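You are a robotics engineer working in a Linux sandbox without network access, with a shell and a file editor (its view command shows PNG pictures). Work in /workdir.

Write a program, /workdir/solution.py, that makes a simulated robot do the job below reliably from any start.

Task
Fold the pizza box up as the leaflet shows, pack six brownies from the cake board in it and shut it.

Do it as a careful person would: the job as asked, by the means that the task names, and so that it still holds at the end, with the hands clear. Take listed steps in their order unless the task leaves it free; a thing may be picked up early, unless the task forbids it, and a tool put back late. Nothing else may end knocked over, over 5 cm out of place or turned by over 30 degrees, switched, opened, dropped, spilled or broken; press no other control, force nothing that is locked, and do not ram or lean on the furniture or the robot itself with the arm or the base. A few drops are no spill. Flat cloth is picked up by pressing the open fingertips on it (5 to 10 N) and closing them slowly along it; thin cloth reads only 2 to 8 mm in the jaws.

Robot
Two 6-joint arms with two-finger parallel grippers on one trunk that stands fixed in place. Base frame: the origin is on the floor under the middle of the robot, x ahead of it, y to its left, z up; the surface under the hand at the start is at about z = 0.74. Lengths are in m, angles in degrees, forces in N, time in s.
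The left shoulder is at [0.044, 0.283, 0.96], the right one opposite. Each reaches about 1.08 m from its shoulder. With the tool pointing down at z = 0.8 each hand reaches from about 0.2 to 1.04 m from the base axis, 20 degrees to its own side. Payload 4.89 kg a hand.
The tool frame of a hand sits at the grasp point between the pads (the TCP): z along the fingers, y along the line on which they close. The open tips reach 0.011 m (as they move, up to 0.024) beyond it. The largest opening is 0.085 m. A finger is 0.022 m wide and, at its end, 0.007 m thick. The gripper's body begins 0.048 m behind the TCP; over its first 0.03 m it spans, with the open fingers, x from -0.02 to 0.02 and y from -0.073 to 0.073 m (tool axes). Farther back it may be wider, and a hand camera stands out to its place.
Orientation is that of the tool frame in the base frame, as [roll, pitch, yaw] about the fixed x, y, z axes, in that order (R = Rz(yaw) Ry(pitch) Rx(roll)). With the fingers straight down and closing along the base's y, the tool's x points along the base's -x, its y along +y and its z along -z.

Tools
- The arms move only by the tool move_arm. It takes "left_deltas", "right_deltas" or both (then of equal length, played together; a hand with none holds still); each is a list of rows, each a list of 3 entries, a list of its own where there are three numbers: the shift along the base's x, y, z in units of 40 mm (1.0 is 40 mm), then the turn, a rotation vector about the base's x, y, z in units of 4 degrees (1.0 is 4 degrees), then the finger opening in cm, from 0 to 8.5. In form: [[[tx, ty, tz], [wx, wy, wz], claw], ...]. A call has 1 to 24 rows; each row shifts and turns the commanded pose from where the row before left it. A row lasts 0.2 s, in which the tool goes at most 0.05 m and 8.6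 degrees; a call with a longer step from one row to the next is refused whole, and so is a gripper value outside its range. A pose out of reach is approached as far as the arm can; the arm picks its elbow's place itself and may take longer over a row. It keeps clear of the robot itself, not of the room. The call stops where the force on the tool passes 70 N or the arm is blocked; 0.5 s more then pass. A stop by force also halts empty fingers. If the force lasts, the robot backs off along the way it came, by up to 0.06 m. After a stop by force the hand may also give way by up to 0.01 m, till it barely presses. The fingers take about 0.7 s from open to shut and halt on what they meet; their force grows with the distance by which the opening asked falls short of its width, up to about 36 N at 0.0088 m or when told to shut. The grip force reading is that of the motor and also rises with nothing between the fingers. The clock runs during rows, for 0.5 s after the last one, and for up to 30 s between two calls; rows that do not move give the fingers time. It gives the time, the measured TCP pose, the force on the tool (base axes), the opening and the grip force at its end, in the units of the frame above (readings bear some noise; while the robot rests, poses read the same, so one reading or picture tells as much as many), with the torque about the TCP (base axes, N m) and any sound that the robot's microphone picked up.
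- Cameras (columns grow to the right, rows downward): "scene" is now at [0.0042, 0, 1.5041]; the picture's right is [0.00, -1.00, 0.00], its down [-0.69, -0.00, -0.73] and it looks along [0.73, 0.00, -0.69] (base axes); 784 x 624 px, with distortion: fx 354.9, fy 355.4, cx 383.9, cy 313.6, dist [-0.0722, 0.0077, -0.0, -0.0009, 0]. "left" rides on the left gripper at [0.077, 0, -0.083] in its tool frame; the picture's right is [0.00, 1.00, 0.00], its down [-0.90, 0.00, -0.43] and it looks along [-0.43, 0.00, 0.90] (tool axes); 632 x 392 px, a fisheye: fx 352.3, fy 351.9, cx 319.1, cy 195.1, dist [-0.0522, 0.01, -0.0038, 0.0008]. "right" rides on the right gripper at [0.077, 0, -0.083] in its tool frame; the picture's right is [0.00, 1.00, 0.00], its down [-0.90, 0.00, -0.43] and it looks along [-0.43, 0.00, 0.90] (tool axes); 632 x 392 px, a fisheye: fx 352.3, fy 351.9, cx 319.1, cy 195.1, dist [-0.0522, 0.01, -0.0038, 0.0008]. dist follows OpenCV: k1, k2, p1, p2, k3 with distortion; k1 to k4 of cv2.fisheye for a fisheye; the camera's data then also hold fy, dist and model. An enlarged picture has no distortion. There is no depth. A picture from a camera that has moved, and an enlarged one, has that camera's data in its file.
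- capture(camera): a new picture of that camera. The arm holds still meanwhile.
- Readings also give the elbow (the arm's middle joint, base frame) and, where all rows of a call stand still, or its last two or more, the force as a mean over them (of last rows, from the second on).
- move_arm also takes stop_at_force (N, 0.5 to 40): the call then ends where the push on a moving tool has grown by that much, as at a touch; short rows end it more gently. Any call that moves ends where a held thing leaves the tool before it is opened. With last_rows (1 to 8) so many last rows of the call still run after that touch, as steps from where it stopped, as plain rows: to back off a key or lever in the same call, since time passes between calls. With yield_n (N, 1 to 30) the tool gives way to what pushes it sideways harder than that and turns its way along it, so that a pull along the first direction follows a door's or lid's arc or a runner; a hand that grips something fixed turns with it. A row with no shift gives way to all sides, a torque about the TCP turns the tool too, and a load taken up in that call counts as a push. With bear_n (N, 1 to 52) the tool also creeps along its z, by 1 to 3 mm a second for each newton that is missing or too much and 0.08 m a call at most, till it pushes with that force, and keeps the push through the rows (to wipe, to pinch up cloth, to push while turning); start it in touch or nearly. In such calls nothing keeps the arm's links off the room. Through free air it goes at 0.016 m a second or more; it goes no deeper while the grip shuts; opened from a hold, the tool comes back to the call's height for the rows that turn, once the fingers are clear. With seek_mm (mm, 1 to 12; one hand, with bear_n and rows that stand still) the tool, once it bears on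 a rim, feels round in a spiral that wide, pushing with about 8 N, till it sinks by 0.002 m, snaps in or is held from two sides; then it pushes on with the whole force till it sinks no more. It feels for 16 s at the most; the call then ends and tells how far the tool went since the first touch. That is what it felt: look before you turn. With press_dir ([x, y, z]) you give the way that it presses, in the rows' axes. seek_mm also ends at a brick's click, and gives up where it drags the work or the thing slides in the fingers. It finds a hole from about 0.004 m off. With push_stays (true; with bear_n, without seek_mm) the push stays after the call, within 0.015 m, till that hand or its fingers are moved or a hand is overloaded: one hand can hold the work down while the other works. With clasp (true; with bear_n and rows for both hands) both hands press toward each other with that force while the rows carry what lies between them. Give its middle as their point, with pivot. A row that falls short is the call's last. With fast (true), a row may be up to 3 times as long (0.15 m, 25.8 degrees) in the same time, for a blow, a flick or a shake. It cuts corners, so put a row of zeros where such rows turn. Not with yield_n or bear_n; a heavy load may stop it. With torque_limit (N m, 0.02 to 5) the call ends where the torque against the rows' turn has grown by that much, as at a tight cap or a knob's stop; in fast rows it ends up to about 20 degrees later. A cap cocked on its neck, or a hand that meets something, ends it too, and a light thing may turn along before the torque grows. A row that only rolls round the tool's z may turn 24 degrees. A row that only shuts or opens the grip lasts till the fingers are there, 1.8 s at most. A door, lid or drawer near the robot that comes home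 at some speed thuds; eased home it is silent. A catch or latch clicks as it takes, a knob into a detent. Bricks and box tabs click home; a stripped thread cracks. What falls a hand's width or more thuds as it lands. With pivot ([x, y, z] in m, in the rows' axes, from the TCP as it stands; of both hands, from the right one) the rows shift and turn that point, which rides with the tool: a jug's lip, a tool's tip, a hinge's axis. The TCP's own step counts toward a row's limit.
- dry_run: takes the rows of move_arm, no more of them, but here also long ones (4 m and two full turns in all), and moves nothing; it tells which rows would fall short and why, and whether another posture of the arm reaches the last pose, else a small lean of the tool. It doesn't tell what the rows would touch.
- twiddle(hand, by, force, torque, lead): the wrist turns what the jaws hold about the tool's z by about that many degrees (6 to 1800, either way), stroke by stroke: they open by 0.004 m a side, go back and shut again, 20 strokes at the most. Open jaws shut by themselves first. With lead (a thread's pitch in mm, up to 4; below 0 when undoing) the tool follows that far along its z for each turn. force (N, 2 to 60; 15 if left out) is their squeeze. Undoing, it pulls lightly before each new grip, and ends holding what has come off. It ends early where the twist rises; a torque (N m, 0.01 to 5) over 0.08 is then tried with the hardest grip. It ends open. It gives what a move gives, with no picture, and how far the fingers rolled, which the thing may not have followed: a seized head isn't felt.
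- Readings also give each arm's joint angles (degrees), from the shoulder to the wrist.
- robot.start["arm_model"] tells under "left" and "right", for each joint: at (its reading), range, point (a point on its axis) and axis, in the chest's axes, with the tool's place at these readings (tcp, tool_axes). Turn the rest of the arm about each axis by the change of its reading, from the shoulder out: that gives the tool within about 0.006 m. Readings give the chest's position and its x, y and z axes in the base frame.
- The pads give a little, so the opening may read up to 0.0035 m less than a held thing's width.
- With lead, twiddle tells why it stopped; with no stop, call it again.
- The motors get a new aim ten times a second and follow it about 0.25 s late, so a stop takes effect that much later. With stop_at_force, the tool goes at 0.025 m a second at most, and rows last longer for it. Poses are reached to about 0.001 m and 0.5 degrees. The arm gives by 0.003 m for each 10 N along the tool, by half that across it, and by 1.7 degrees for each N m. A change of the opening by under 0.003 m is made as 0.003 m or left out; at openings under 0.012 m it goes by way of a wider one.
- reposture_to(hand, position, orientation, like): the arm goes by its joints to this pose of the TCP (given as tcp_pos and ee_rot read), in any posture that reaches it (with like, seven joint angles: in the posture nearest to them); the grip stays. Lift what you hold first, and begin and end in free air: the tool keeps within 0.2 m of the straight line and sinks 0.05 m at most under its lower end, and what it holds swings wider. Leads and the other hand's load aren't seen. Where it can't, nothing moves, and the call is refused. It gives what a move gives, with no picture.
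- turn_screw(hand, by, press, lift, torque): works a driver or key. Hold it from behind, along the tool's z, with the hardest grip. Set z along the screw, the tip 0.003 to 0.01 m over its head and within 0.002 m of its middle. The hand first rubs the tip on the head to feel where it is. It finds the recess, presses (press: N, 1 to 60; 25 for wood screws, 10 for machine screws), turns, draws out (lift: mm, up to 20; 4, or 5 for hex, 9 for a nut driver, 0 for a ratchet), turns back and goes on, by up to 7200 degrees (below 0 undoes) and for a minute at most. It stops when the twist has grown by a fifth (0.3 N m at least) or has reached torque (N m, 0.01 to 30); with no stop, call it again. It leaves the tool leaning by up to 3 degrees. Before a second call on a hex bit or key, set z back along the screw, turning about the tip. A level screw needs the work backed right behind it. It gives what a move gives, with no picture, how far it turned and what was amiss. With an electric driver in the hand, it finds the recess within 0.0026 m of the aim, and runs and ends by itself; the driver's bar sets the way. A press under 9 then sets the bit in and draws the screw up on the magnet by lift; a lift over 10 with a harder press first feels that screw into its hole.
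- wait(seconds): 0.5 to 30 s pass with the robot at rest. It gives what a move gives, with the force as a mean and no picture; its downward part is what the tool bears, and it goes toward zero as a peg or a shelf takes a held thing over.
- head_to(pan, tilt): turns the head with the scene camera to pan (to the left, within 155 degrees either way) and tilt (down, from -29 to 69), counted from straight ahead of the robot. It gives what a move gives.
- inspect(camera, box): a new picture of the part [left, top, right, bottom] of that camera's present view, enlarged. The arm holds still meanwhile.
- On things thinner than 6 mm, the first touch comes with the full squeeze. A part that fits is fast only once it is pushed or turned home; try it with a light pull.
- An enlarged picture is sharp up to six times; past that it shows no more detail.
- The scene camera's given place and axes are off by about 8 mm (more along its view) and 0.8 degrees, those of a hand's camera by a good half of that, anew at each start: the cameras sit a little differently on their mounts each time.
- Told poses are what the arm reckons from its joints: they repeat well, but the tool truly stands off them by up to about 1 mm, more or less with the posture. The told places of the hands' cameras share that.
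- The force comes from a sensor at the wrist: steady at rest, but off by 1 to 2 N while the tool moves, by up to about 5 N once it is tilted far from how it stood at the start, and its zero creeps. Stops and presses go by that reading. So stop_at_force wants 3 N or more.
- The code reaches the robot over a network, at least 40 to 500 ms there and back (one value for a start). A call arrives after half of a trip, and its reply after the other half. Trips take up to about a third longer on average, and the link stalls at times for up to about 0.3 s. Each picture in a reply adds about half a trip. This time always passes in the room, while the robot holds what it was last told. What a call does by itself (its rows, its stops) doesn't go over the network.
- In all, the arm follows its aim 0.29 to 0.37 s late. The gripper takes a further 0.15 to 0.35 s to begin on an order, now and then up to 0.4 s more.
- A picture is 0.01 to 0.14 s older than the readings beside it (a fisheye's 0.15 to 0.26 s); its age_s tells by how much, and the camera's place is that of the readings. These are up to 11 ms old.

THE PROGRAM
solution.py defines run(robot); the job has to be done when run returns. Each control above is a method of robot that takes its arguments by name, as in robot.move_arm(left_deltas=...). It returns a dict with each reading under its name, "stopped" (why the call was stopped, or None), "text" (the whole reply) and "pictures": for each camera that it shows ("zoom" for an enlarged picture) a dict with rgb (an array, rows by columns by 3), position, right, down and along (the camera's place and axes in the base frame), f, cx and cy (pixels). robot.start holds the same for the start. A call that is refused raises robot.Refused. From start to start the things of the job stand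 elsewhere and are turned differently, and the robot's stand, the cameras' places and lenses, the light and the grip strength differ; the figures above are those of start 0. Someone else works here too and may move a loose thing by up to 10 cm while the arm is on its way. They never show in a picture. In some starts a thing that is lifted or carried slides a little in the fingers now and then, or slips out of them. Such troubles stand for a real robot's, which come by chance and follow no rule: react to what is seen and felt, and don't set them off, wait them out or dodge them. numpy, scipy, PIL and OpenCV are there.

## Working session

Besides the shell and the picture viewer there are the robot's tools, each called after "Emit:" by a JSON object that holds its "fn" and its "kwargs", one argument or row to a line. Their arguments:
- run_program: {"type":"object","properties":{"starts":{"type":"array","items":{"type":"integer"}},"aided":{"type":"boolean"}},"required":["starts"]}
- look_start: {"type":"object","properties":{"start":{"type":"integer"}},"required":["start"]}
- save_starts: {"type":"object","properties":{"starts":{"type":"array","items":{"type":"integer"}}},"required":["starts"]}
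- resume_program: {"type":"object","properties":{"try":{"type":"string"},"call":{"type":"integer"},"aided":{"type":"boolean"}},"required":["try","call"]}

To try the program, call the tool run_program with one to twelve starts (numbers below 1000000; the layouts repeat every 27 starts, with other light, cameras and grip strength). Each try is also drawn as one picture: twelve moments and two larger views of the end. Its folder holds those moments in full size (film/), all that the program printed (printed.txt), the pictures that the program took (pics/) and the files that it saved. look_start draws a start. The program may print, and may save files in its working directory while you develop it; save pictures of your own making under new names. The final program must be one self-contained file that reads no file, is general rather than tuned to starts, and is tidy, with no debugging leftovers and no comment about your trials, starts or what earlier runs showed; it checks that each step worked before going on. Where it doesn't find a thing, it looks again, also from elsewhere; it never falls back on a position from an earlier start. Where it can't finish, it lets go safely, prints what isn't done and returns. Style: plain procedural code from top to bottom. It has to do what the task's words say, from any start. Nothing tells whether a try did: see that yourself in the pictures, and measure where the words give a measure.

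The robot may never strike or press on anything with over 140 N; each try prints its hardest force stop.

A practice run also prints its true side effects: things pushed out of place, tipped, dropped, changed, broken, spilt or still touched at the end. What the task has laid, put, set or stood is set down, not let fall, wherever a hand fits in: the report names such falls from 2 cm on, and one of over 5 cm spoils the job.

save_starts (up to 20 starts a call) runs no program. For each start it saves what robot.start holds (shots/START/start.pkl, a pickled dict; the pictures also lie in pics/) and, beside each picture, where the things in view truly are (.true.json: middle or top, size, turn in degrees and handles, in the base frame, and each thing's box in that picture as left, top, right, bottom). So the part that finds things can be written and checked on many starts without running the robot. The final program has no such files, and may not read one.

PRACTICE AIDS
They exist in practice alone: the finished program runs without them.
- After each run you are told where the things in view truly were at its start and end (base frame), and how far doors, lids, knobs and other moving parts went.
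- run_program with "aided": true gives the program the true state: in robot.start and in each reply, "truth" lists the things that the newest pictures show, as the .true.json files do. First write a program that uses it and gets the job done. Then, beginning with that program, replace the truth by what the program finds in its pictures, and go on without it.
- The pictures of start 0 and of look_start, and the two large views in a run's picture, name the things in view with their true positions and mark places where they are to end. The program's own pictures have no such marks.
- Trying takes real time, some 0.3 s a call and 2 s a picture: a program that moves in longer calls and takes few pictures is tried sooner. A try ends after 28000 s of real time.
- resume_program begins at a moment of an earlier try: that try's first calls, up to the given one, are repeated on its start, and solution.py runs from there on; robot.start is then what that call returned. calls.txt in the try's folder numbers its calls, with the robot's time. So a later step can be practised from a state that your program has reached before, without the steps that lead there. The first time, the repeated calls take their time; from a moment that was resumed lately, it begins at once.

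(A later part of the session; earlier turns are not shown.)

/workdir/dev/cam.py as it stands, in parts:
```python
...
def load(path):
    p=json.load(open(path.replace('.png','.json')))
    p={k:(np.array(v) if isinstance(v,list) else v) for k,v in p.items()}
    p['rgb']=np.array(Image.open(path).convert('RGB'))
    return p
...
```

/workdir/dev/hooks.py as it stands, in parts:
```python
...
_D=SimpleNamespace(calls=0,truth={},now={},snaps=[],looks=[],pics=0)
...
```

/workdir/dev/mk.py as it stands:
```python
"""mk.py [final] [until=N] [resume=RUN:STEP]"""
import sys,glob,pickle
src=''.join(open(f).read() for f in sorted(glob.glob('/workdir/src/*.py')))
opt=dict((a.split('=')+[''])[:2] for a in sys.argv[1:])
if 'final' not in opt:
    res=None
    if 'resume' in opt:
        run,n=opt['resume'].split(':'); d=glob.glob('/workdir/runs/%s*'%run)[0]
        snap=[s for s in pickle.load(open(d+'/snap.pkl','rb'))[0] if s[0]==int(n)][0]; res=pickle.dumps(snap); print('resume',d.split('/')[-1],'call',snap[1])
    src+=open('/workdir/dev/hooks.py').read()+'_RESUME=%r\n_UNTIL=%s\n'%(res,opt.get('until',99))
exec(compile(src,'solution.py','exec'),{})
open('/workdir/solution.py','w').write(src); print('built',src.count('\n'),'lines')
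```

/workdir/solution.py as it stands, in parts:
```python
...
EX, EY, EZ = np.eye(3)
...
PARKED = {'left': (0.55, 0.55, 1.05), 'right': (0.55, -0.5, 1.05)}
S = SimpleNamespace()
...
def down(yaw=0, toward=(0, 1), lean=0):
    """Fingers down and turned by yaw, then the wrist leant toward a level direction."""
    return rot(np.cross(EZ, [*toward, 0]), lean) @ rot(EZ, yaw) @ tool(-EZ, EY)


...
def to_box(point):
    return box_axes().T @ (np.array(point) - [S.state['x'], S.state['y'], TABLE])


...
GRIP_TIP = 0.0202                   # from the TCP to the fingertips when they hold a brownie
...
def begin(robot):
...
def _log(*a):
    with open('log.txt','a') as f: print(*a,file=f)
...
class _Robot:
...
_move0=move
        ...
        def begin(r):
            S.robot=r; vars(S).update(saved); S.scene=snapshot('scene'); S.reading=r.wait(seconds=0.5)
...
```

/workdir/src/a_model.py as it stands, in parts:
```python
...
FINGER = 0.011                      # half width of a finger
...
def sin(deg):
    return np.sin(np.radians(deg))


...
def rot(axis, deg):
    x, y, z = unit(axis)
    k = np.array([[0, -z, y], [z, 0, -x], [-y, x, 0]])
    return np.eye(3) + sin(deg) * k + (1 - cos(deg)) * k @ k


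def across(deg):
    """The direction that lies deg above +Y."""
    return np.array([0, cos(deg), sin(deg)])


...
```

```bash
cd /workdir && for s in 1 8; do echo == $s; grep -n -E "pack_brownie|STEP (18|19|2)|heard|FAIL" runs/049_start$s*/log.txt | grep -v "^$" | sed -E 's/ +/ /g' | cut -c1-170 | tail -42; done; ls runs | tail -12; ls runs/049_start1*/
```

```text
== 1
runs/049_start15/log.txt:400: m 393 pack_brownie:1027 r[-33.5 49.2 30.1] F[ 0.8 -0.2 0.3] w49.9 bw=17 iw=94 wt=86 box(-0.3 1.4 -0.5)
runs/049_start15/log.txt:401: m 394 pack_brownie:1028/rise r[-32.7 49.1 142. ] F[ 0.6 -0. -1. ] w49.9 bw=17 iw=94 wt=86 box(-0.3 1.4 -0.5)
runs/049_start15/log.txt:402:STEP 20 pack_brownie ((-0.033, 0.054, 0.045),) call 394 t720 (0.700 0.097 0.5) box(-0.3 1.4 -0.5) bw=17 iw=94 wt=86
runs/049_start15/log.txt:403: m 395 pack_brownie:1008/step_aside r[ -43.7 -459.9 222.4] F[ 0.4 1.1 -0.3] w60.0 llw=54 l=3 lf=66 wt=86 box(-0.3 1.4 -0.5)
runs/049_start15/log.txt:404: LOOK 396 pack_brownie:1009/look ok box(-0.4 1.3 -0.5) sd 0.3 0.3 0.2 back=16 lid=4 | true llw=54 l=3 lf=66 wt=86
runs/049_start15/log.txt:405: m 400 pack_brownie:1019 r[ 50.6 -199.9 133.3] F[ 0.3 -0.2 0.2] w62.9 iw=94 wt=86 box(-0.4 1.3 -0.5)
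runs/049_start15/log.txt:406: m 401 pack_brownie:1020 r[ 50.5 -200.5 67.6] F[0.7 0.2 0.4] w62.9 iw=94 wt=86 box(-0.4 1.3 -0.5)
runs/049_start15/log.txt:407: m 402 pack_brownie:1021 r[ 50.5 -200.6 37.6] F[ 0.7 -0. 0.5] w62.9 iw=94 wt=86 box(-0.4 1.3 -0.5)
runs/049_start15/log.txt:408: m 403 pack_brownie:1022/jaws r[ 50.2 -200.5 38.2] F[ 0.6 -0.2 2.8] w36.7 iw=94 wt=86 box(-0.4 1.3 -0.5)
runs/049_start15/log.txt:409: m 404 pack_brownie:1024 r[ 50.3 -200.8 103. ] F[ 0.7 -0.1 -0.8] w36.7 iw=94 wt=86 box(-0.4 1.3 -0.5)
runs/049_start15/log.txt:410: m 405 pack_brownie:1025 r[ 33.3 -10.8 102.8] F[ 0.3 -0.2 -0.8] w36.7 iw=94 wt=86 box(-0.4 1.3 -0.5)
runs/049_start15/log.txt:411: m 406 pack_brownie:1026 r[33.6 0.5 31.3] F[ 0.8 0.2 -0.2] w36.7 bw=17 iw=94 wt=86 box(-0.4 1.3 -0.5)
runs/049_start15/log.txt:412: m 407 pack_brownie:1027 r[33.2 1.8 31.7] F[ 0.5 -0.3 -0.2] w50.4 bw=17 iw=94 wt=86 box(-0.4 1.3 -0.5)
runs/049_start15/log.txt:413: m 408 pack_brownie:1028/rise r[ 33.3 1.4 143.2] F[ 0.6 -0.2 -0.3] w50.4 iw=94 wt=86 box(-0.4 1.3 -0.5)
runs/049_start15/log.txt:414:STEP 21 pack_brownie ((0.033, 0.006, -0.006),) call 408 t740 (0.700 0.097 0.5) box(-0.4 1.3 -0.5) iw=94 wt=86
runs/049_start15/log.txt:415: m 409 pack_brownie:1008/step_aside r[ -43.4 -459.3 223.7] F[ 0.5 0.7 -0.8] w60.5 OFF4 llw=54 l=3 lf=66 wt=86 box(-0.4 1.3 -0.5)
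runs/049_start15/log.txt:416: LOOK 410 pack_brownie:1009/look ok box(-0.4 1.1 -0.5) sd 0.3 0.3 0.2 back=16 lid=4 | true llw=54 l=3 lf=66 wt=86
runs/049_start15/log.txt:417: m 412 pack_brownie:1019 r[ 69. -277.5 132.9] F[0.6 0.5 0. ] w60.5 iw=94 wt=86 box(-0.4 1.1 -0.5)
runs/049_start15/log.txt:418: m 413 pack_brownie:1020 r[ 68.4 -278. 68.8] F[1. 0.2 0. ] w60.5 OFF4 iw=94 wt=86 box(-0.4 1.1 -0.5)
runs/049_start15/log.txt:419: m 414 pack_brownie:1021 r[ 69.2 -277.9 38.8] F[ 0.4 -0.1 0.1] w60.5 OFF4 iw=94 wt=86 box(-0.4 1.1 -0.5)
runs/049_start15/log.txt:420: m 415 pack_brownie:1022/jaws r[ 69.2 -278. 38.8] F[ 0.5 -0.4 0.3] w42.0 STOP stopped in row 1 (right hand): the held thing left the tool; iw
runs/049_start15/log.txt:421:FAIL 22 pack_brownie ((-0.033, 0.006, -0.006),) 0 call 415 the arm was stopped: stopped in row 1 (right hand): the held thing left the tool; 
runs/049_start15/log.txt:424: heard: thud, thud
runs/049_start15/log.txt:425: m 418 pack_brownie:1008/step_aside r[ -43.1 -458.1 220.3] F[ 0.3 0.4 -0.2] w60.7 llw=54 l=3 lf=66 wt=86 box(-0.4 1.1 -0.5)
runs/049_start15/log.txt:426: LOOK 419 pack_brownie:1009/look ok box(-0.3 1.3 -0.5) sd 0.3 0.3 0.2 back=16 lid=4 | true llw=54 l=3 lf=66 wt=86
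runs/049_start15/log.txt:427: m 423 pack_brownie:1019 r[ -24.7 -217.8 130.3] F[ 0.9 -0.1 0.1] w60.7 iw=94 wt=86 box(-0.3 1.3 -0.5)
runs/049_start15/log.txt:428: m 424 pack_brownie:1020 r[ -25. -218.1 65.1] F[ 0.4 -0.2 0.9] w60.7 iw=94 wt=86 box(-0.3 1.3 -0.5)
runs/049_start15/log.txt:429: m 425 pack_brownie:1021 r[ -24.9 -218.1 34.9] F[0.4 0.2 0.3] w60.7 iw=94 wt=86 box(-0.3 1.3 -0.5)
runs/049_start15/log.txt:430: m 426 pack_brownie:1022/jaws r[ -24.5 -218.1 35.8] F[ 1. -0. 2.5] w36.7 iw=94 wt=86 box(-0.3 1.3 -0.5)
runs/049_start15/log.txt:431: m 427 pack_brownie:1024 r[ -25.3 -218.4 100.7] F[ 0.9 -0.1 -0.7] w36.7 iw=94 wt=86 box(-0.3 1.3 -0.5)
runs/049_start15/log.txt:432: m 428 pack_brownie:1025 r[-31.8 -10.3 100.9] F[ 0.8 -0.4 -0.7] w36.7 iw=94 wt=86 box(-0.3 1.3 -0.5)
runs/049_start15/log.txt:433: m 429 pack_brownie:1026 r[-32.3 1.6 28.4] F[ 0.5 -0.6 -0.3] w36.7 bw=17 iw=94 wt=86 box(-0.3 1.3 -0.5)
runs/049_start15/log.txt:434: m 430 pack_brownie:1027 r[-32.3 1.6 28.6] F[ 0.4 -0.7 0.1] w50.4 bw=17 iw=94 wt=86 box(-0.3 1.3 -0.5)
runs/049_start15/log.txt:435: m 431 pack_brownie:1028/rise r[-31.5 1.8 140. ] F[ 0.5 0.1 -0.5] w50.4 iw=94 wt=86 box(-0.3 1.3 -0.5)
runs/049_start15/log.txt:436:STEP 22 pack_brownie ((-0.033, 0.006, -0.006),) call 431 t776 (0.700 0.097 0.5) box(-0.3 1.3 -0.5) iw=94 wt=86
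runs/049_start15/log.txt:437: m 432 pack_brownie:1008/step_aside r[ -42.9 -458.6 221.4] F[ 0.6 1.2 -0.4] w60.5 llw=54 l=3 lf=66 wt=86 box(-0.3 1.3 -0.5)
runs/049_start15/log.txt:438: LOOK 433 pack_brownie:1009/look ok box(-0.4 1.3 -0.5) sd 0.3 0.3 0.2 back=16 lid=4 | true llw=54 l=3 lf=66 wt=86
runs/049_start15/log.txt:439: m 437 pack_brownie:1019 r[ -9. -289.4 129.8] F[ 0.5 0.3 -0.1] w63.1 iw=94 wt=86 box(-0.4 1.3 -0.5)
runs/049_start15/log.txt:440: m 438 pack_brownie:1020 r[ -9.9 -289.4 63.8] F[ 0.7 0.3 -0.2] w63.1 iw=94 wt=86 box(-0.4 1.3 -0.5)
runs/049_start15/log.txt:441: m 439 pack_brownie:1021 r[ -9.4 -289.4 34. ] F[0.5 0.5 0.3] w63.1 iw=94 wt=86 box(-0.4 1.3 -0.5)
runs/049_start15/log.txt:442: m 440 pack_brownie:1022/jaws r[ -8.9 -289.2 34.8] F[-0.1 0.5 3.1] w35.3 iw=94 wt=86 box(-0.4 1.3 -0.5)
runs/049_start15/log.txt:443:FAIL 23 pack_brownie ((0.033, -0.043, -0.047),) 0 call 440 no brownie is between the fingers | iw=94 wt=86 box(-0.4 1.3 -0.5)
== 8
333: m 329 pack_brownie:1021 r[ 17.9 -153.7 37.5] F[0.5 0.4 0.2] w60.8 iw=94 wt=85 box(-0.2 3.6 -0.7)
334: m 330 pack_brownie:1022/jaws r[ 18. -153.4 38.4] F[1.5 0.4 2.8] w36.8 iw=94 wt=85 box(-0.2 3.6 -0.7)
335: m 331 pack_brownie:1024 r[ 17.9 -153.8 102.7] F[ 0.9 -0.3 0. ] w36.8 iw=94 wt=85 box(-0.2 3.6 -0.7)
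336: m 332 pack_brownie:1025 r[ 33.3 -10.7 102.6] F[ 0.7 -0. 0.2] w36.8 iw=94 wt=85 box(-0.2 3.6 -0.7)
337: m 333 pack_brownie:1026 r[34.3 1.1 30.9] F[ 1. -0.2 0.7] w36.8 bw=14 iw=94 wt=85 box(-0.2 3.6 -0.7)
338: m 334 pack_brownie:1027 r[34.2 1.2 30.9] F[0.8 0.1 0.3] w50.4 bw=14 iw=94 wt=85 box(-0.2 3.6 -0.7)
339: m 335 pack_brownie:1028/rise r[ 33.1 0.9 142.4] F[ 0.4 0.4 -0.4] w50.4 iw=94 wt=85 box(-0.2 3.6 -0.7)
340:STEP 21 pack_brownie ((0.033, 0.006, -0.006),) call 335 t677 (0.700 0.091 0.7) box(-0.2 3.6 -0.7) iw=94 wt=85
341: m 336 pack_brownie:1008/step_aside r[ -45.1 -457.6 223.4] F[0.6 0.1 0. ] w60.3 llw=55 l=3 lf=63 wt=85 box(-0.2 3.6 -0.7)
342: LOOK 337 pack_brownie:1009/look NOMATCH box(-0.2 3.6 -0.7) sd 0.3 0.3 0.2 back=14 lid=2 | true llw=55 l=3 lf=63 wt=85
343: LOOK 338 pack_brownie:1009/look ok box(-0.2 3.6 -0.7) sd 0.3 0.3 0.2 back=14 lid=3 | true llw=55 l=3 lf=63 wt=85
344: m 340 pack_brownie:1019 r[ 20.5 -232.7 132.7] F[ 1. -0.1 0.5] w63.1 iw=94 wt=85 box(-0.2 3.6 -0.7)
345: m 341 pack_brownie:1020 r[ 20.4 -231.7 67.8] F[ 0.8 -0. 0. ] w63.1 iw=94 wt=85 box(-0.2 3.6 -0.7)
346: m 342 pack_brownie:1021 r[ 20.4 -231.8 38.4] F[0.6 0.5 0. ] w63.1 iw=94 wt=85 box(-0.2 3.6 -0.7)
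347: m 343 pack_brownie:1022/jaws r[ 20.7 -231.9 39.2] F[0.6 0.4 2.6] w37.2 iw=94 wt=85 box(-0.2 3.6 -0.7)
348: m 344 pack_brownie:1024 r[ 20.1 -231.8 99.8] F[ 0.5 -0.1 -0.7] w37.2 iw=94 wt=85 box(-0.2 3.6 -0.7)
349: m 345 pack_brownie:1025 r[-32.8 -10.7 99.4] F[ 0.9 -0. -0.1] w37.2 iw=94 wt=85 box(-0.2 3.6 -0.7)
350: m 346 pack_brownie:1026 r[-31.7 0.6 30.7] F[-0.3 -3.4 7.8] w37.2 bw=14 iw=94 wt=85 box(-0.2 3.6 -0.7)
351: m 347 pack_brownie:1027 r[-31.6 0.6 30.8] F[ 0.9 -0.2 0.4] w50.0 bw=14 iw=94 wt=85 box(-0.2 3.6 -0.7)
352: m 348 pack_brownie:1028/rise r[-33. 1.2 138.8] F[0.7 0.3 0. ] w50.0 iw=94 wt=85 box(-0.2 3.6 -0.7)
353:STEP 22 pack_brownie ((-0.033, 0.006, -0.006),) call 348 t702 (0.700 0.091 0.7) box(-0.2 3.6 -0.7) iw=94 wt=85
354: m 349 pack_brownie:1008/step_aside r[ -44.9 -457. 219.1] F[ 0.4 -0.1 -0.3] w60.1 llw=55 l=3 lf=63 wt=85 box(-0.2 3.6 -0.7)
355: LOOK 350 pack_brownie:1009/look NOMATCH box(-0.2 3.6 -0.7) sd 0.3 0.2 0.2 back=14 lid=2 | true llw=55 l=3 lf=63 wt=85
356: LOOK 351 pack_brownie:1009/look ok box(-0.2 3.5 -0.7) sd 0.3 0.3 0.2 back=14 lid=2 | true llw=55 l=3 lf=63 wt=85
357: m 353 pack_brownie:1019 r[ -61.9 -150.9 129.8] F[ 0.3 -0.6 0.1] w62.9 iw=94 wt=85 box(-0.2 3.5 -0.7)
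358: m 354 pack_brownie:1020 r[ -61.6 -151.2 63. ] F[0.3 0.2 0.2] w62.9 iw=94 wt=85 box(-0.2 3.5 -0.7)
359: m 355 pack_brownie:1021 r[ -61.9 -151.2 32.5] F[ 0.3 -0.3 0.1] w62.9 iw=94 wt=85 box(-0.2 3.5 -0.7)
360: m 356 pack_brownie:1022/jaws r[ -61.6 -151. 33.4] F[ 0.2 -0.2 1.1] w36.8 iw=94 wt=85 box(-0.2 3.5 -0.7)
361: m 357 pack_brownie:1024 r[ -61.7 -151.1 97.7] F[ 0.3 0.1 -0.5] w36.8 iw=94 wt=85 box(-0.2 3.5 -0.7)
362: m 358 pack_brownie:1025 r[ 33.7 -46.7 97.5] F[-0.3 -0.1 -0.3] w36.8 iw=94 wt=85 box(-0.2 3.5 -0.7)
363: m 359 pack_brownie:1026 r[ 33.3 -42.9 25.8] F[ 0.2 -0. -0.2] w36.8 iw=94 wt=85 box(-0.2 3.5 -0.7)
364: m 360 pack_brownie:1027 r[ 33.2 -42.8 25.9] F[ 0.2 -0.2 0.2] w50.4 iw=94 wt=85 box(-0.2 3.5 -0.7)
365: m 361 pack_brownie:1028/rise r[ 33.5 -42.8 139.7] F[ 0.1 -0.1 -0.2] w50.4 iw=94 wt=85 box(-0.2 3.5 -0.7)
366:STEP 23 pack_brownie ((0.033, -0.043, -0.047),) call 361 t724 (0.700 0.092 0.7) box(-0.2 3.5 -0.7) iw=94 wt=85
367: m 362 pack_brownie:1008/step_aside r[ -45.4 -456.9 220.2] F[0. 0. 0.2] w60.3 llw=55 l=3 lf=63 wt=85 box(-0.2 3.5 -0.7)
368: LOOK 363 pack_brownie:1009/look NOMATCH box(-0.2 3.5 -0.7) sd 0.3 0.2 0.2 back=14 lid=2 | true llw=55 l=3 lf=63 wt=85
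369: LOOK 364 pack_brownie:1009/look ok box(-0.2 3.5 -0.7) sd 0.3 0.3 0.2 back=14 lid=3 | true llw=55 l=3 lf=63 wt=85
370: m 366 pack_brownie:1019 r[ -59.1 -228.3 129.8] F[ 0.2 -0.1 -0.3] w60.3 iw=94 wt=85 box(-0.2 3.5 -0.7)
371: m 367 pack_brownie:1020 r[ -59. -227.9 63.2] F[ 0.3 -0.1 0.1] w63.1 iw=94 wt=85 box(-0.2 3.5 -0.7)
372: m 368 pack_brownie:1021 r[ -58.8 -228. 32.7] F[ 0.2 -0.3 0.4] w63.1 iw=94 wt=85 box(-0.2 3.5 -0.7)
373: m 369 pack_brownie:1022/jaws r[ -58.9 -228.1 33.6] F[-0.4 -0.8 3.1] w36.0 iw=94 wt=85 box(-0.2 3.5 -0.7)
374:FAIL 24 pack_brownie ((-0.033, -0.043, -0.047),) 0 call 369 no brownie is between the fingers | iw=94 wt=85 box(-0.2 3.5 -0.7)
046_start6
047_start6
048_start0
048_start6
049_start1
049_start10
049_start11
049_start15
049_start2
049_start3
049_start5
049_start8
runs/049_start1/:
calls.txt
film
film.png
log.txt
pics
printed.txt
snap.pkl
solution.py

runs/049_start10/:
calls.txt
film
film.png
log.txt
pics
printed.txt
snap.pkl
solution.py

runs/049_start11/:
calls.txt
film
film.png
log.txt
pics
printed.txt
snap.pkl
solution.py

runs/049_start15/:
calls.txt
film
film.png
log.txt
pics
printed.txt
snap.pkl
solution.py
```

```bash
cd /workdir && tail -5 runs/049_start8/calls.txt | cut -c1-300; cat runs/049_start8/printed.txt | tail -12 | cut -c1-250; python3 - <<'E'
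import pickle
s,l=pickle.load(open('runs/049_start8/snap.pkl','rb'))
print(l[-1][5].get('brownie'))
E
ls runs/049_start8/film; tail -4 runs/049_start8/log.txt | cut -c1-330; tail -5 runs/049_start1/log.txt | cut -c1-330
```

```text
366 731.2 s move_arm
367 733.4 s move_arm
368 735.5 s move_arm
369 737.7 s move_arm
370 738.9 s move_arm
  File "solution.py", line 494, in park
    rise(hands, 0.2)
    ~~~~^^^^^^^^^^^^
  File "solution.py", line 456, in rise
    move({hand: [((*aimed(hand)[:2], height),)] for hand in low})
    ~~~~^^^^^^^^^^^^^^^^^^^^^^^^^^^^^^^^^^^^^^^^^^^^^^^^^^^^^^^^^
  File "solution.py", line 1211, in _move
    try: return _move0(paths,*a,**k)
                ~~~~~~^^^^^^^^^^^^^^
  File "solution.py", line 439, in move
    raise Failed('the arm was stopped: ' + stopped)
<run_path>.Failed: the arm was stopped: stopped in row 2 (right hand): the held thing left the tool; the commanded pose is now the measured one
{'name': 'brownie', 'centre': [0.642, -0.136, 0.76], 'size': [0.044, 0.044, 0.02], 'yaw': -90.0, 'tilt': 0, 'foot_top_z': [0.75, 0.77]}
00_0s.png
01_29s.png
02_58s.png
03_99s.png
04_125s.png
05_175s.png
06_222s.png
07_311s.png
08_392s.png
09_543s.png
10_636s.png
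11_739s.png
  m 369 pack_brownie:1022/jaws r[ -58.9 -228.1   33.6] F[-0.4 -0.8  3.1] w36.0  iw=94 wt=85 box(-0.2 3.5 -0.7)
FAIL 24 pack_brownie ((-0.033, -0.043, -0.047),) 0 call 369 no brownie is between the fingers | iw=94 wt=85 box(-0.2 3.5 -0.7)
  m 370 clear_hands:1122/park r[ -59.3 -227.9   67.3] F[ 0.4 -0.2 -0.4] w29.5 STOP stopped in row 2 (right hand): the held thing left the tool; iw=94 wt=85 box(-0.2 3.5 -0.7)
END bw=14 fw=90 iw=94 lbe=92 lfe=90 llw=55 ls=89 l=3 lf=63 rbe=90 rfe=90 rlw=55 rs=89 wt=85 [([34, 55, 12], 0), ([-33, 56, 12], 0), ([35, 8, 12], 0), ([-31, 8, 12], 0), ([33, -41, 12], 0), ([-59, -227, 54], 0)]
  m 337 pack_brownie:1021 r[  92.4 -259.1   35.4] F[-0.3  0.2 -0.5] w60.4  iw=94 wt=85 box(-1.5 1.4 -0.3)
  m 338 pack_brownie:1022/jaws r[  92.6 -259.2   36.5] F[-1.   0.2  2.8] w31.2  iw=94 wt=85 box(-1.5 1.4 -0.3)
FAIL 20 pack_brownie ((-0.033, 0.054, 0.045),) 0 call 338 no brownie is between the fingers | iw=94 wt=85 box(-1.5 1.4 -0.3)
  m 339 clear_hands:1122/park r[  92.4 -258.7   94.2] F[-0.5  0.6 -2. ] w34.8 STOP stopped in row 2 (right hand): the held thing left the tool; iw=94 wt=85 box(-1.5 1.4 -0.3)
END bw=15 fw=90 iw=94 lbe=90 lfe=90 llw=54 ls=89 l=3 lf=63 rbe=90 rfe=90 rlw=55 rs=89 wt=85 [([32, 52, 12], 0), ([28, -166, 20], 0), ([92, -256, 20], 0), ([14, -243, 20], 0), ([-51, -151, 20], 0), ([-65, -228, 20], 0)]
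```

```bash
cd /workdir && cat > dev/xp.py <<'E'
"""xp.py FILE : builds solution.py from src + hooks + an experiment that defines run()"""
import sys,glob,subprocess
subprocess.run(['python3','/workdir/dev/mk.py']+sys.argv[2:],check=True)
src=open('/workdir/solution.py').read()+'\n'+open(sys.argv[1]).read()
exec(compile(src,'solution.py','exec'),{}); open('/workdir/solution.py','w').write(src); print('xp ok')
E
cat > dev/x1.py <<'E'
def run(robot):
    begin(_Robot(robot)); S.state['x']=0.0
    bs=sorted([t for t in robot.start['truth'] if t['name']=='brownie'],key=lambda t:t['centre'][1])
    def rd(r): return '%.1f/%.1f%s'%(r['right_grip_width']*1000,r['right_finger_force'],'!' if r['stopped'] else '')
    def J(o,n=1):
        S.reading=S.robot.move_arm(right_deltas=[[[0,0,0],[0,0,0],o]]*n); S.aim['right'][2]=o; return rd(S.reading)
    variants=[(3.5,),(4.7,4.1,3.5),(4.7,4.4,4.1,3.8),(4.8,4.2),(4.8,4.0),(4.8,3.8)]
    _move0({'left':[(to_box(PARKED['left']),down())]})
    for b,v in zip(bs,variants):
        p=to_box(b['centre'])+[0,0,-0.01+0.003+GRIP_TIP]; turn=down(90+(b['yaw']+45)%90-45)
        _move0({'right':[((*p[:2],0.13),turn,6.2),(p+0.02*EZ,)]}); _move0({'right':[(p,)]},step=0.005)
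        _log(b['centre'],v)
        for k in range(3):
            out=[J(o) for o in v]+['|']+[rd(S.robot.wait(seconds=0.5)) for _ in range(5)]+['Fz%.1f'%S.reading['right_ft_force'][2]]
            if k==0: S.robot.capture(camera='right')
            J(6.2); J(6.2)
            _log('   ',*out)
        _move0({'right':[((*p[:2],0.13),)]})
E
python3 dev/xp.py dev/x1.py
```

```text
built 1263 lines
xp ok
```

Emit:
{"fn": "run_program", "kwargs": {
  "starts": [1,15],
  "aided": true
}}

```text
start 1: the program ran to its end; ended at 249 s after 193 calls; force stops 0; side effects: brownie broken; brownie broken; picture: runs/050_start1/film.png
truly, at the start (base frame, m): pizza box middle [0.798, 0.13, 0.741], turned 15.0 degrees; brownie middle [0.637, -0.247, 0.76], turned -101.0 degrees; pizza box inside top [0.798, 0.131, 0.742], turned 15.0 degrees; brownie middle [0.729, -0.184, 0.76], turned -100.0 degrees; brownie middle [0.794, -0.274, 0.76], turned -100.0 degrees; brownie middle [0.716, -0.261, 0.76], turned -100.0 degrees; brownie middle [0.807, -0.197, 0.76], turned -96.0 degrees; brownie middle [0.65, -0.17, 0.76], turned -96.0 degrees; cake board middle [0.722, -0.222, 0.745], turned -100.0 degrees; pizza box left side middle [0.679, 0.098, 0.741], turned to 0.0 degrees (shut 90.0, open 0.0); pizza box left back ear middle [0.651, 0.206, 0.741], turned to 0.0 degrees (shut 90.0, open 0.0); folded teal t-shirt middle [0.735, -0.449, 0.771], turned -89.0 degrees; folded teal t-shirt middle [0.745, -0.445, 0.75], turned -91.0 degrees; pizza box left front ear middle [0.709, -0.01, 0.741], turned to -0.0 degrees (shut 90.0, open 0.0); pizza box left lid wing middle [0.631, 0.316, 0.741], turned to 0.0 degrees (shut 90.0, open 0.0); pizza box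 back wall middle [0.769, 0.238, 0.741], turned to -0.0 degrees (shut 90.0, open 0.0)
truly, at the end (base frame, m): pizza box middle [0.798, 0.13, 0.741], turned 15.0 degrees; brownie middle [0.637, -0.247, 0.76], turned -101.0 degrees; pizza box inside top [0.798, 0.131, 0.742], turned 15.0 degrees; brownie middle [0.729, -0.184, 0.76], turned -100.0 degrees; brownie middle [0.794, -0.274, 0.76], turned -100.0 degrees; brownie middle [0.715, -0.26, 0.76], turned -100.0 degrees; brownie middle [0.807, -0.197, 0.76], turned -96.0 degrees; brownie middle [0.65, -0.171, 0.76], turned -96.0 degrees; cake board middle [0.722, -0.222, 0.745], turned -100.0 degrees; pizza box left front ear middle [0.709, -0.01, 0.741], turned to -0.0 degrees (shut 90.0, open 0.0); pizza box inner wall middle [0.842, -0.034, 0.741], turned to -0.0 degrees (shut 90.0, open 0.0); pizza box wall top middle [0.834, -0.006, 0.741], turned to -0.0 degrees (shut 90.0, open 0.0); pizza box front wall middle [0.827, 0.022, 0.741], turned to -0.0 degrees (shut 90.0, open 0.0); pizza box left side middle [0.679, 0.098, 0.741], turned to 0.0 degrees (shut 90.0, open 0.0); folded teal t-shirt middle [0.735, -0.449, 0.771], turned -89.0 degrees; folded teal t-shirt middle [0.745, -0.445, 0.75], turned -91.0 degrees
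truly, parts that move: pizza box left side turns from 90 (shut) to 0 (open) degrees: 0 at the start, 0 to 0 on the way, 0 at the end; pizza box left back ear turns from 90 (shut) to 0 (open) degrees: 0 at the start, 0 to 0 on the way, 0 at the end; pizza box left front ear turns from 90 (shut) to 0 (open) degrees: -0 at the start, -0 to -0 on the way, -0 at the end; pizza box left lid wing turns from 90 (shut) to 0 (open) degrees: 0 at the start, 0 to 0 on the way, 0 at the end; pizza box back wall turns from 90 (shut) to 0 (open) degrees: -0 at the start, -0 to -0 on the way, -0 at the end; pizza box lid flap turns from 90 (shut) to 0 (open) degrees: 0 at the start, 0 to 0 on the way, 0 at the end; pizza box lid turns from 90 (shut) to 0 (open) degrees: 0 at the start, 0 to 0 on the way, 0 at the end; pizza box inner wall turns from 90 (shut) to 0 (open) degrees: -0 at the start, -0 to -0 on the way, -0 at the end

start 15: the program ran to its end; ended at 230 s after 193 calls; force stops 0; side effects: brownie broken; brownie broken; brownie broken; picture: runs/050_start15/film.png
truly, at the start (base frame, m): pizza box middle [0.767, 0.212, 0.741], turned -4.0 degrees; brownie middle [0.663, -0.136, 0.76], turned -89.0 degrees; pizza box inside top [0.767, 0.213, 0.743], turned -4.0 degrees; brownie middle [0.74, -0.054, 0.76], turned -88.0 degrees; brownie middle [0.743, -0.132, 0.76], turned -88.0 degrees; brownie middle [0.823, -0.129, 0.76], turned -88.0 degrees; brownie middle [0.66, -0.058, 0.76], turned -84.0 degrees; brownie middle [0.82, -0.051, 0.76], turned -84.0 degrees; pizza box left side middle [0.645, 0.221, 0.741], turned to 0.4 degrees (shut 90.0, open 0.0); pizza box left back ear middle [0.653, 0.332, 0.742], turned to 0.3 degrees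 (shut 90.0, open 0.0); pizza box left front ear middle [0.637, 0.109, 0.741], turned to 0.0 degrees (shut 90.0, open 0.0); pizza box left lid wing middle [0.671, 0.443, 0.743], turned to -0.0 degrees (shut 90.0, open 0.0); pizza box back wall middle [0.775, 0.324, 0.741], turned to -0.0 degrees (shut 90.0, open 0.0); folded teal t-shirt middle [0.735, -0.3, 0.771], turned -89.0 degrees; pizza box front wall middle [0.759, 0.1, 0.741], turned to -0.0 degrees (shut 90.0, open 0.0); pizza box wall top middle [0.756, 0.071, 0.741], turned to 0.0 degrees (shut 90.0, open 0.0)
truly, at the end (base frame, m): pizza box middle [0.767, 0.212, 0.741], turned -4.0 degrees; brownie middle [0.664, -0.135, 0.76], turned -89.0 degrees; pizza box inside top [0.767, 0.213, 0.743], turned -4.0 degrees; brownie middle [0.74, -0.054, 0.76], turned -88.0 degrees; brownie middle [0.743, -0.132, 0.76], turned -88.0 degrees; brownie middle [0.824, -0.129, 0.76], turned -88.0 degrees; brownie middle [0.661, -0.057, 0.76], turned -84.0 degrees; brownie middle [0.821, -0.051, 0.76], turned -84.0 degrees; cake board middle [0.742, -0.093, 0.745], turned -88.0 degrees; pizza box inner wall middle [0.754, 0.043, 0.741], turned to 0.0 degrees (shut 90.0, open 0.0); pizza box wall top middle [0.756, 0.071, 0.741], turned to 0.0 degrees (shut 90.0, open 0.0); pizza box right front ear middle [0.881, 0.091, 0.742], turned to 0.0 degrees (shut 90.0, open 0.0); pizza box front wall middle [0.759, 0.1, 0.741], turned to -0.0 degrees (shut 90.0, open 0.0); pizza box left front ear middle [0.637, 0.109, 0.741], turned to 0.0 degrees (shut 90.0, open 0.0); folded teal t-shirt middle [0.735, -0.3, 0.771], turned -89.0 degrees; folded teal t-shirt middle [0.745, -0.296, 0.75], turned -91.0 degrees
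truly, parts that move: pizza box left side turns from 90 (shut) to 0 (open) degrees: 0.4 at the start, 0.4 to 0.4 on the way, 0.4 at the end; pizza box left back ear turns from 90 (shut) to 0 (open) degrees: 0.3 at the start, 0.3 to 0.3 on the way, 0.3 at the end; pizza box left front ear turns from 90 (shut) to 0 (open) degrees: 0 at the start, 0 to 0 on the way, 0 at the end; pizza box left lid wing turns from 90 (shut) to 0 (open) degrees: -0 at the start, -0 to -0 on the way, -0 at the end; pizza box back wall turns from 90 (shut) to 0 (open) degrees: -0 at the start, -0 to -0 on the way, -0 at the end; pizza box front wall turns from 90 (shut) to 0 (open) degrees: -0 at the start, -0 to -0 on the way, -0 at the end; pizza box wall top turns from 90 (shut) to 0 (open) degrees: 0 at the start, 0 to 0 on the way, 0 at the end; pizza box lid flap turns from 90 (shut) to 0 (open) degrees: -0.4 at the start, -0.4 to -0.4 on the way, -0.4 at the end
```

```bash
cd /workdir && cat runs/050_start1/log.txt runs/050_start15/log.txt | cut -c1-200
```

```text
[0.794, -0.274, 0.76] (3.5,)
    35.6/10.2 | 36.0/1.2 35.6/1.1 35.6/0.9 35.6/0.9 35.6/0.8 Fz3.1
    35.2/1.4 | 35.2/1.5 35.2/1.6 35.2/1.6 35.2/1.2 35.2/1.3 Fz1.1
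    35.6/2.1 | 35.6/1.5 36.0/2.0 35.6/2.2 35.6/1.8 35.6/2.2 Fz2.4
[0.716, -0.261, 0.76] (4.7, 4.1, 3.5)
    47.6/0.0 41.2/1.3 36.4/6.5 | 36.4/6.8 36.4/7.4 36.4/7.1 36.4/6.6 36.4/6.5 Fz2.9
    46.8/0.1 41.2/1.3 34.4/9.0 | 34.4/9.5 34.4/9.0 34.4/9.5 34.4/9.1 34.4/9.0 Fz2.2
    46.8/0.0 41.2/1.1 34.4/9.1 | 34.4/9.6 34.4/8.7 34.4/9.0 34.4/9.1 34.4/9.2 Fz1.4
[0.637, -0.247, 0.76] (4.7, 4.4, 4.1, 3.8)
    46.8/0.0 44.0/0.3 42.0/0.4! 37.6/4.5 | 37.6/4.2 37.6/4.7 37.6/4.4 37.6/4.2 37.6/4.6 Fz0.7
    47.2/0.0 44.4/0.1 40.0/2.1 38.4/3.5 | 38.4/3.7 38.4/4.1 38.4/3.7 38.4/3.6 38.4/4.3 Fz2.6
    46.8/0.1 44.0/0.1 41.2/1.7 36.4/3.4! | 38.0/5.2 38.8/3.2 38.4/2.0 38.4/1.2 38.4/1.7 Fz2.6
[0.807, -0.197, 0.76] (4.8, 4.2)
    48.4/0.1 40.8/1.2 | 41.2/1.7 41.2/1.5 41.2/1.9 41.2/1.6 41.2/1.3 Fz0.4
    48.0/0.0 42.4/1.5 | 42.4/0.6 42.4/1.4 42.4/0.9 42.4/1.0 42.4/0.7 Fz0.1
    48.0/0.0 40.8/1.8 | 40.8/1.4 40.8/2.1 40.8/1.7 40.8/1.9 40.8/1.6 Fz0.9
[0.729, -0.184, 0.76] (4.8, 4.0)
    48.4/0.1 40.4/2.0 | 40.4/2.0 40.4/2.1 40.4/2.3 40.4/2.1 40.4/1.6 Fz0.7
    48.0/0.0 40.8/1.2 | 40.8/2.0 40.8/2.6 40.8/2.2 40.8/1.6 40.8/1.9 Fz0.9
    48.4/0.0 40.4/2.1 | 40.4/2.7 40.4/2.6 40.4/2.6 40.4/2.2 40.4/2.6 Fz2.4
[0.65, -0.17, 0.76] (4.8, 3.8)
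    48.0/0.0 39.2/3.0 | 39.2/3.1 39.2/3.5 39.2/3.7 39.2/3.1 39.2/2.9 Fz1.2
    48.0/0.0 39.2/2.8 | 39.2/2.8 39.2/2.8 39.2/3.1 39.2/3.1 39.2/3.1 Fz0.6
    48.0/0.0 39.2/3.0 | 39.2/3.7 39.2/3.7 39.2/3.4 39.2/3.3 39.2/3.5 Fz2.0
[0.663, -0.136, 0.76] (3.5,)
    37.2/6.4 | 37.2/6.6 37.2/6.5 37.2/6.4 37.2/6.3 37.2/7.0 Fz2.3
    36.7/6.9 | 36.7/7.2 36.7/7.3 36.7/6.9 36.7/7.4 36.7/7.4 Fz2.4
    35.3/12.3 | 38.4/9.1 35.3/0.0 35.5/1.5 35.5/2.0 35.5/1.6 Fz2.6
[0.743, -0.132, 0.76] (4.7, 4.1, 3.5)
    47.5/0.1 40.8/1.7 36.0/1.8! | 36.0/1.3 36.0/1.2 36.0/1.7 36.0/1.3 36.0/1.8 Fz0.2
    46.8/0.1 40.8/0.1 35.3/1.5 | 35.5/2.1 35.5/2.1 35.5/2.0 35.5/2.6 35.5/2.3 Fz1.2
    47.3/0.1 41.3/0.1 34.3/3.2 | 34.8/2.5 34.8/3.3 34.8/3.0 34.8/3.0 34.8/3.3 Fz0.7
[0.823, -0.129, 0.76] (4.7, 4.4, 4.1, 3.8)
    47.3/0.0 44.4/0.0 40.1/2.2 38.4/4.6 | 38.4/4.7 38.4/5.0 38.4/4.2 38.4/4.6 38.4/4.8 Fz3.3
    47.3/0.0 43.9/0.0 41.5/1.3 37.9/4.7 | 37.9/5.5 37.9/4.7 37.9/5.0 37.9/4.7 37.9/4.9 Fz1.6
    47.5/0.0 44.9/0.1 41.3/1.8 38.4/4.1 | 38.4/4.2 38.4/4.4 38.4/3.8 38.4/4.0 38.4/4.8 Fz0.9
[0.66, -0.058, 0.76] (4.8, 4.2)
    48.0/0.0 42.5/0.9 | 42.5/1.3 42.5/1.1 42.5/1.2 42.5/1.7 42.5/1.1 Fz0.6
    48.5/0.1 41.3/0.8 | 41.3/1.6 41.3/1.0 41.3/1.3 41.3/1.9 41.3/1.6 Fz0.8
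    48.0/0.1 42.5/1.0 | 42.5/1.2 42.5/1.3 42.5/0.8 42.5/1.1 42.5/0.7 Fz0.5
[0.74, -0.054, 0.76] (4.8, 4.0)
    48.5/0.0 39.1/3.7 | 39.1/4.4 39.1/3.5 39.1/3.6 39.1/3.5 39.1/3.3 Fz2.4
    48.0/0.0 40.3/1.9 | 40.3/2.3 40.3/1.6 40.3/2.3 40.3/2.0 40.3/2.2 Fz1.0
    48.5/0.1 40.1/3.1 | 40.1/2.8 40.1/3.0 40.1/2.5 40.1/2.6 40.1/2.7 Fz0.4
[0.82, -0.051, 0.76] (4.8, 3.8)
    48.5/0.2 39.1/0.6! | 38.9/1.0 38.9/1.2 38.9/1.2 38.9/0.8 38.9/1.2 Fz1.6
    48.5/0.1 36.7/2.5 | 36.7/2.1 36.7/1.9 36.7/2.0 36.7/1.7 36.7/1.4 Fz0.7
    48.0/0.1 38.4/0.9 | 38.4/0.6 38.4/1.1 38.4/1.7 37.9/1.5 38.4/1.3 Fz0.3
```

```bash
cd /workdir
cat > dev/x1.py <<'E'
def run(robot):
    begin(_Robot(robot)); S.state['x']=0.0
    bs=sorted([t for t in robot.start['truth'] if t['name']=='brownie'],key=lambda t:t['centre'][1])
    def rd(): r=S.reading; return '%.1f/%.1f%s'%(r['right_grip_width']*1000,r['right_finger_force'],'!' if r['stopped'] else '')
    def M(path,**k):
        out=''
        for i in range(5):
            try: _move0({'right':path},**k); return out+rd()
            except Failed: out+=rd()+'>'; path=path[-1:]
        return out
    def near(p):
        return min((to_box(t['centre']) for t in _D.list if t['name']=='brownie'),key=lambda c:np.linalg.norm(c[:2]-p[:2]))
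    variants=[(4.2,3,0),(4.1,3,14),(4.0,3,0),(4.2,3,14),(4.1,7,0),(4.1,3,0)]
    _move0({'left':[(to_box(PARKED['left']),down())]})
    for b,(o,h,lean) in zip(bs,variants):
        offset=(h/1000+FINGER*sin(lean))*EZ+GRIP_TIP*across(90+lean); spin=rot(EZ,(b['yaw']+45)%90-45)
        p=to_box(b['centre'])-0.01*EZ+spin@offset; turn=spin@down(90,(0,-1),lean)
        M([((*p[:2],0.13),turn,6.2),(p+0.02*EZ,)]); M([(p,)],step=0.005)
        _log(b['centre'],o,h,lean)
        for k in range(5):
            out=[M([(None,None,4.9)]),M([(None,None,o)]),'up',M([(p+0.018*EZ,)],step=0.01)]
            if k==0: S.robot.capture(camera='right')
            out+=[M([(p+[0.008,0,0.018],),(p+[-0.008,0,0.018],),(p+[0,0.008,0.018],),(p+[0,-0.008,0.018],),(p+0.018*EZ,)]),(near(p)-to_box(b['centre']))*1000,'Fz%.1f'%S.reading['right_ft_force'][2],M([(p,)],step=0.01)]
            M([(None,None,5.6)])
            _log('   ',*out)
        M([((*p[:2],0.13),)])
E
python3 dev/xp.py dev/x1.py
```

```text
built 1263 lines
xp ok
```

Emit:
{"fn": "run_program", "kwargs": {
  "starts": [1,15],
  "aided": true
}}

```text
start 1: the program ran to its end; ended at 290 s after 210 calls; force stops 0; side effects: none; picture: runs/051_start1/film.png
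truly, at the start (base frame, m): pizza box middle [0.798, 0.13, 0.741], turned 15.0 degrees; brownie middle [0.637, -0.247, 0.76], turned -101.0 degrees; pizza box inside top [0.798, 0.131, 0.742], turned 15.0 degrees; brownie middle [0.729, -0.184, 0.76], turned -100.0 degrees; brownie middle [0.794, -0.274, 0.76], turned -100.0 degrees; brownie middle [0.716, -0.261, 0.76], turned -100.0 degrees; brownie middle [0.807, -0.197, 0.76], turned -96.0 degrees; brownie middle [0.65, -0.17, 0.76], turned -96.0 degrees; cake board middle [0.722, -0.222, 0.745], turned -100.0 degrees; pizza box left side middle [0.679, 0.098, 0.741], turned to 0.0 degrees (shut 90.0, open 0.0); pizza box left back ear middle [0.651, 0.206, 0.741], turned to 0.0 degrees (shut 90.0, open 0.0); folded teal t-shirt middle [0.735, -0.449, 0.771], turned -89.0 degrees; folded teal t-shirt middle [0.745, -0.445, 0.75], turned -91.0 degrees; pizza box left front ear middle [0.709, -0.01, 0.741], turned to -0.0 degrees (shut 90.0, open 0.0); pizza box left lid wing middle [0.631, 0.316, 0.741], turned to 0.0 degrees (shut 90.0, open 0.0); pizza box back wall middle [0.769, 0.238, 0.741], turned to -0.0 degrees (shut 90.0, open 0.0)
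truly, at the end (base frame, m): pizza box middle [0.798, 0.13, 0.741], turned 15.0 degrees; brownie middle [0.637, -0.248, 0.76], turned -101.0 degrees; pizza box inside top [0.798, 0.131, 0.742], turned 15.0 degrees; brownie middle [0.729, -0.183, 0.76], turned -100.0 degrees; brownie middle [0.794, -0.274, 0.76], turned -100.0 degrees; brownie middle [0.716, -0.26, 0.76], turned -100.0 degrees; brownie middle [0.807, -0.197, 0.76], turned -96.0 degrees; brownie middle [0.65, -0.171, 0.76], turned -96.0 degrees; cake board middle [0.722, -0.222, 0.745], turned -100.0 degrees; pizza box left front ear middle [0.709, -0.01, 0.741], turned to -0.0 degrees (shut 90.0, open 0.0); pizza box inner wall middle [0.842, -0.034, 0.741], turned to -0.0 degrees (shut 90.0, open 0.0); pizza box wall top middle [0.834, -0.006, 0.741], turned to -0.0 degrees (shut 90.0, open 0.0); pizza box front wall middle [0.827, 0.022, 0.741], turned to -0.0 degrees (shut 90.0, open 0.0); pizza box left side middle [0.679, 0.098, 0.741], turned to 0.0 degrees (shut 90.0, open 0.0); folded teal t-shirt middle [0.735, -0.449, 0.771], turned -89.0 degrees; folded teal t-shirt middle [0.745, -0.445, 0.75], turned -91.0 degrees
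truly, parts that move: pizza box left side turns from 90 (shut) to 0 (open) degrees: 0 at the start, 0 to 0 on the way, 0 at the end; pizza box left back ear turns from 90 (shut) to 0 (open) degrees: 0 at the start, 0 to 0 on the way, 0 at the end; pizza box left front ear turns from 90 (shut) to 0 (open) degrees: -0 at the start, -0 to -0 on the way, -0 at the end; pizza box left lid wing turns from 90 (shut) to 0 (open) degrees: 0 at the start, 0 to 0 on the way, 0 at the end; pizza box back wall turns from 90 (shut) to 0 (open) degrees: -0 at the start, -0 to -0 on the way, -0 at the end; pizza box lid flap turns from 90 (shut) to 0 (open) degrees: 0 at the start, 0 to 0 on the way, 0 at the end; pizza box lid turns from 90 (shut) to 0 (open) degrees: 0 at the start, 0 to 0 on the way, 0 at the end; pizza box inner wall turns from 90 (shut) to 0 (open) degrees: -0 at the start, -0 to -0 on the way, -0 at the end

start 15: the program ran to its end; ended at 271 s after 208 calls; force stops 0; side effects: none; picture: runs/051_start15/film.png
truly, at the start (base frame, m): pizza box middle [0.767, 0.212, 0.741], turned -4.0 degrees; brownie middle [0.663, -0.136, 0.76], turned -89.0 degrees; pizza box inside top [0.767, 0.213, 0.743], turned -4.0 degrees; brownie middle [0.74, -0.054, 0.76], turned -88.0 degrees; brownie middle [0.743, -0.132, 0.76], turned -88.0 degrees; brownie middle [0.823, -0.129, 0.76], turned -88.0 degrees; brownie middle [0.66, -0.058, 0.76], turned -84.0 degrees; brownie middle [0.82, -0.051, 0.76], turned -84.0 degrees; pizza box left side middle [0.645, 0.221, 0.741], turned to 0.4 degrees (shut 90.0, open 0.0); pizza box left back ear middle [0.653, 0.332, 0.742], turned to 0.3 degrees (shut 90.0, open 0.0); pizza box left front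 ear middle [0.637, 0.109, 0.741], turned to 0.0 degrees (shut 90.0, open 0.0); pizza box left lid wing middle [0.671, 0.443, 0.743], turned to -0.0 degrees (shut 90.0, open 0.0); pizza box back wall middle [0.775, 0.324, 0.741], turned to -0.0 degrees (shut 90.0, open 0.0); folded teal t-shirt middle [0.735, -0.3, 0.771], turned -89.0 degrees; pizza box front wall middle [0.759, 0.1, 0.741], turned to -0.0 degrees (shut 90.0, open 0.0); pizza box wall top middle [0.756, 0.071, 0.741], turned to 0.0 degrees (shut 90.0, open 0.0)
truly, at the end (base frame, m): pizza box middle [0.767, 0.212, 0.741], turned -4.0 degrees; brownie middle [0.663, -0.135, 0.76], turned -89.0 degrees; pizza box inside top [0.767, 0.213, 0.743], turned -4.0 degrees; brownie middle [0.74, -0.055, 0.76], turned -88.0 degrees; brownie middle [0.743, -0.132, 0.76], turned -88.0 degrees; brownie middle [0.823, -0.129, 0.76], turned -88.0 degrees; brownie middle [0.66, -0.057, 0.76], turned -84.0 degrees; brownie middle [0.82, -0.051, 0.76], turned -84.0 degrees; cake board middle [0.742, -0.093, 0.745], turned -88.0 degrees; pizza box inner wall middle [0.754, 0.043, 0.741], turned to 0.0 degrees (shut 90.0, open 0.0); pizza box wall top middle [0.756, 0.071, 0.741], turned to 0.0 degrees (shut 90.0, open 0.0); pizza box right front ear middle [0.881, 0.091, 0.742], turned to 0.0 degrees (shut 90.0, open 0.0); pizza box front wall middle [0.759, 0.1, 0.741], turned to -0.0 degrees (shut 90.0, open 0.0); pizza box left front ear middle [0.637, 0.109, 0.741], turned to 0.0 degrees (shut 90.0, open 0.0); folded teal t-shirt middle [0.735, -0.3, 0.771], turned -89.0 degrees; folded teal t-shirt middle [0.745, -0.296, 0.75], turned -91.0 degrees
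truly, parts that move: pizza box left side turns from 90 (shut) to 0 (open) degrees: 0.4 at the start, 0.4 to 0.4 on the way, 0.4 at the end; pizza box left back ear turns from 90 (shut) to 0 (open) degrees: 0.3 at the start, 0.3 to 0.3 on the way, 0.3 at the end; pizza box left front ear turns from 90 (shut) to 0 (open) degrees: 0 at the start, 0 to 0 on the way, 0 at the end; pizza box left lid wing turns from 90 (shut) to 0 (open) degrees: -0 at the start, -0 to -0 on the way, -0 at the end; pizza box back wall turns from 90 (shut) to 0 (open) degrees: -0 at the start, -0 to -0 on the way, -0 at the end; pizza box front wall turns from 90 (shut) to 0 (open) degrees: -0 at the start, -0 to -0 on the way, -0 at the end; pizza box wall top turns from 90 (shut) to 0 (open) degrees: 0 at the start, 0 to 0 on the way, 0 at the end; pizza box lid flap turns from 90 (shut) to 0 (open) degrees: -0.4 at the start, -0.4 to -0.4 on the way, -0.4 at the end
```

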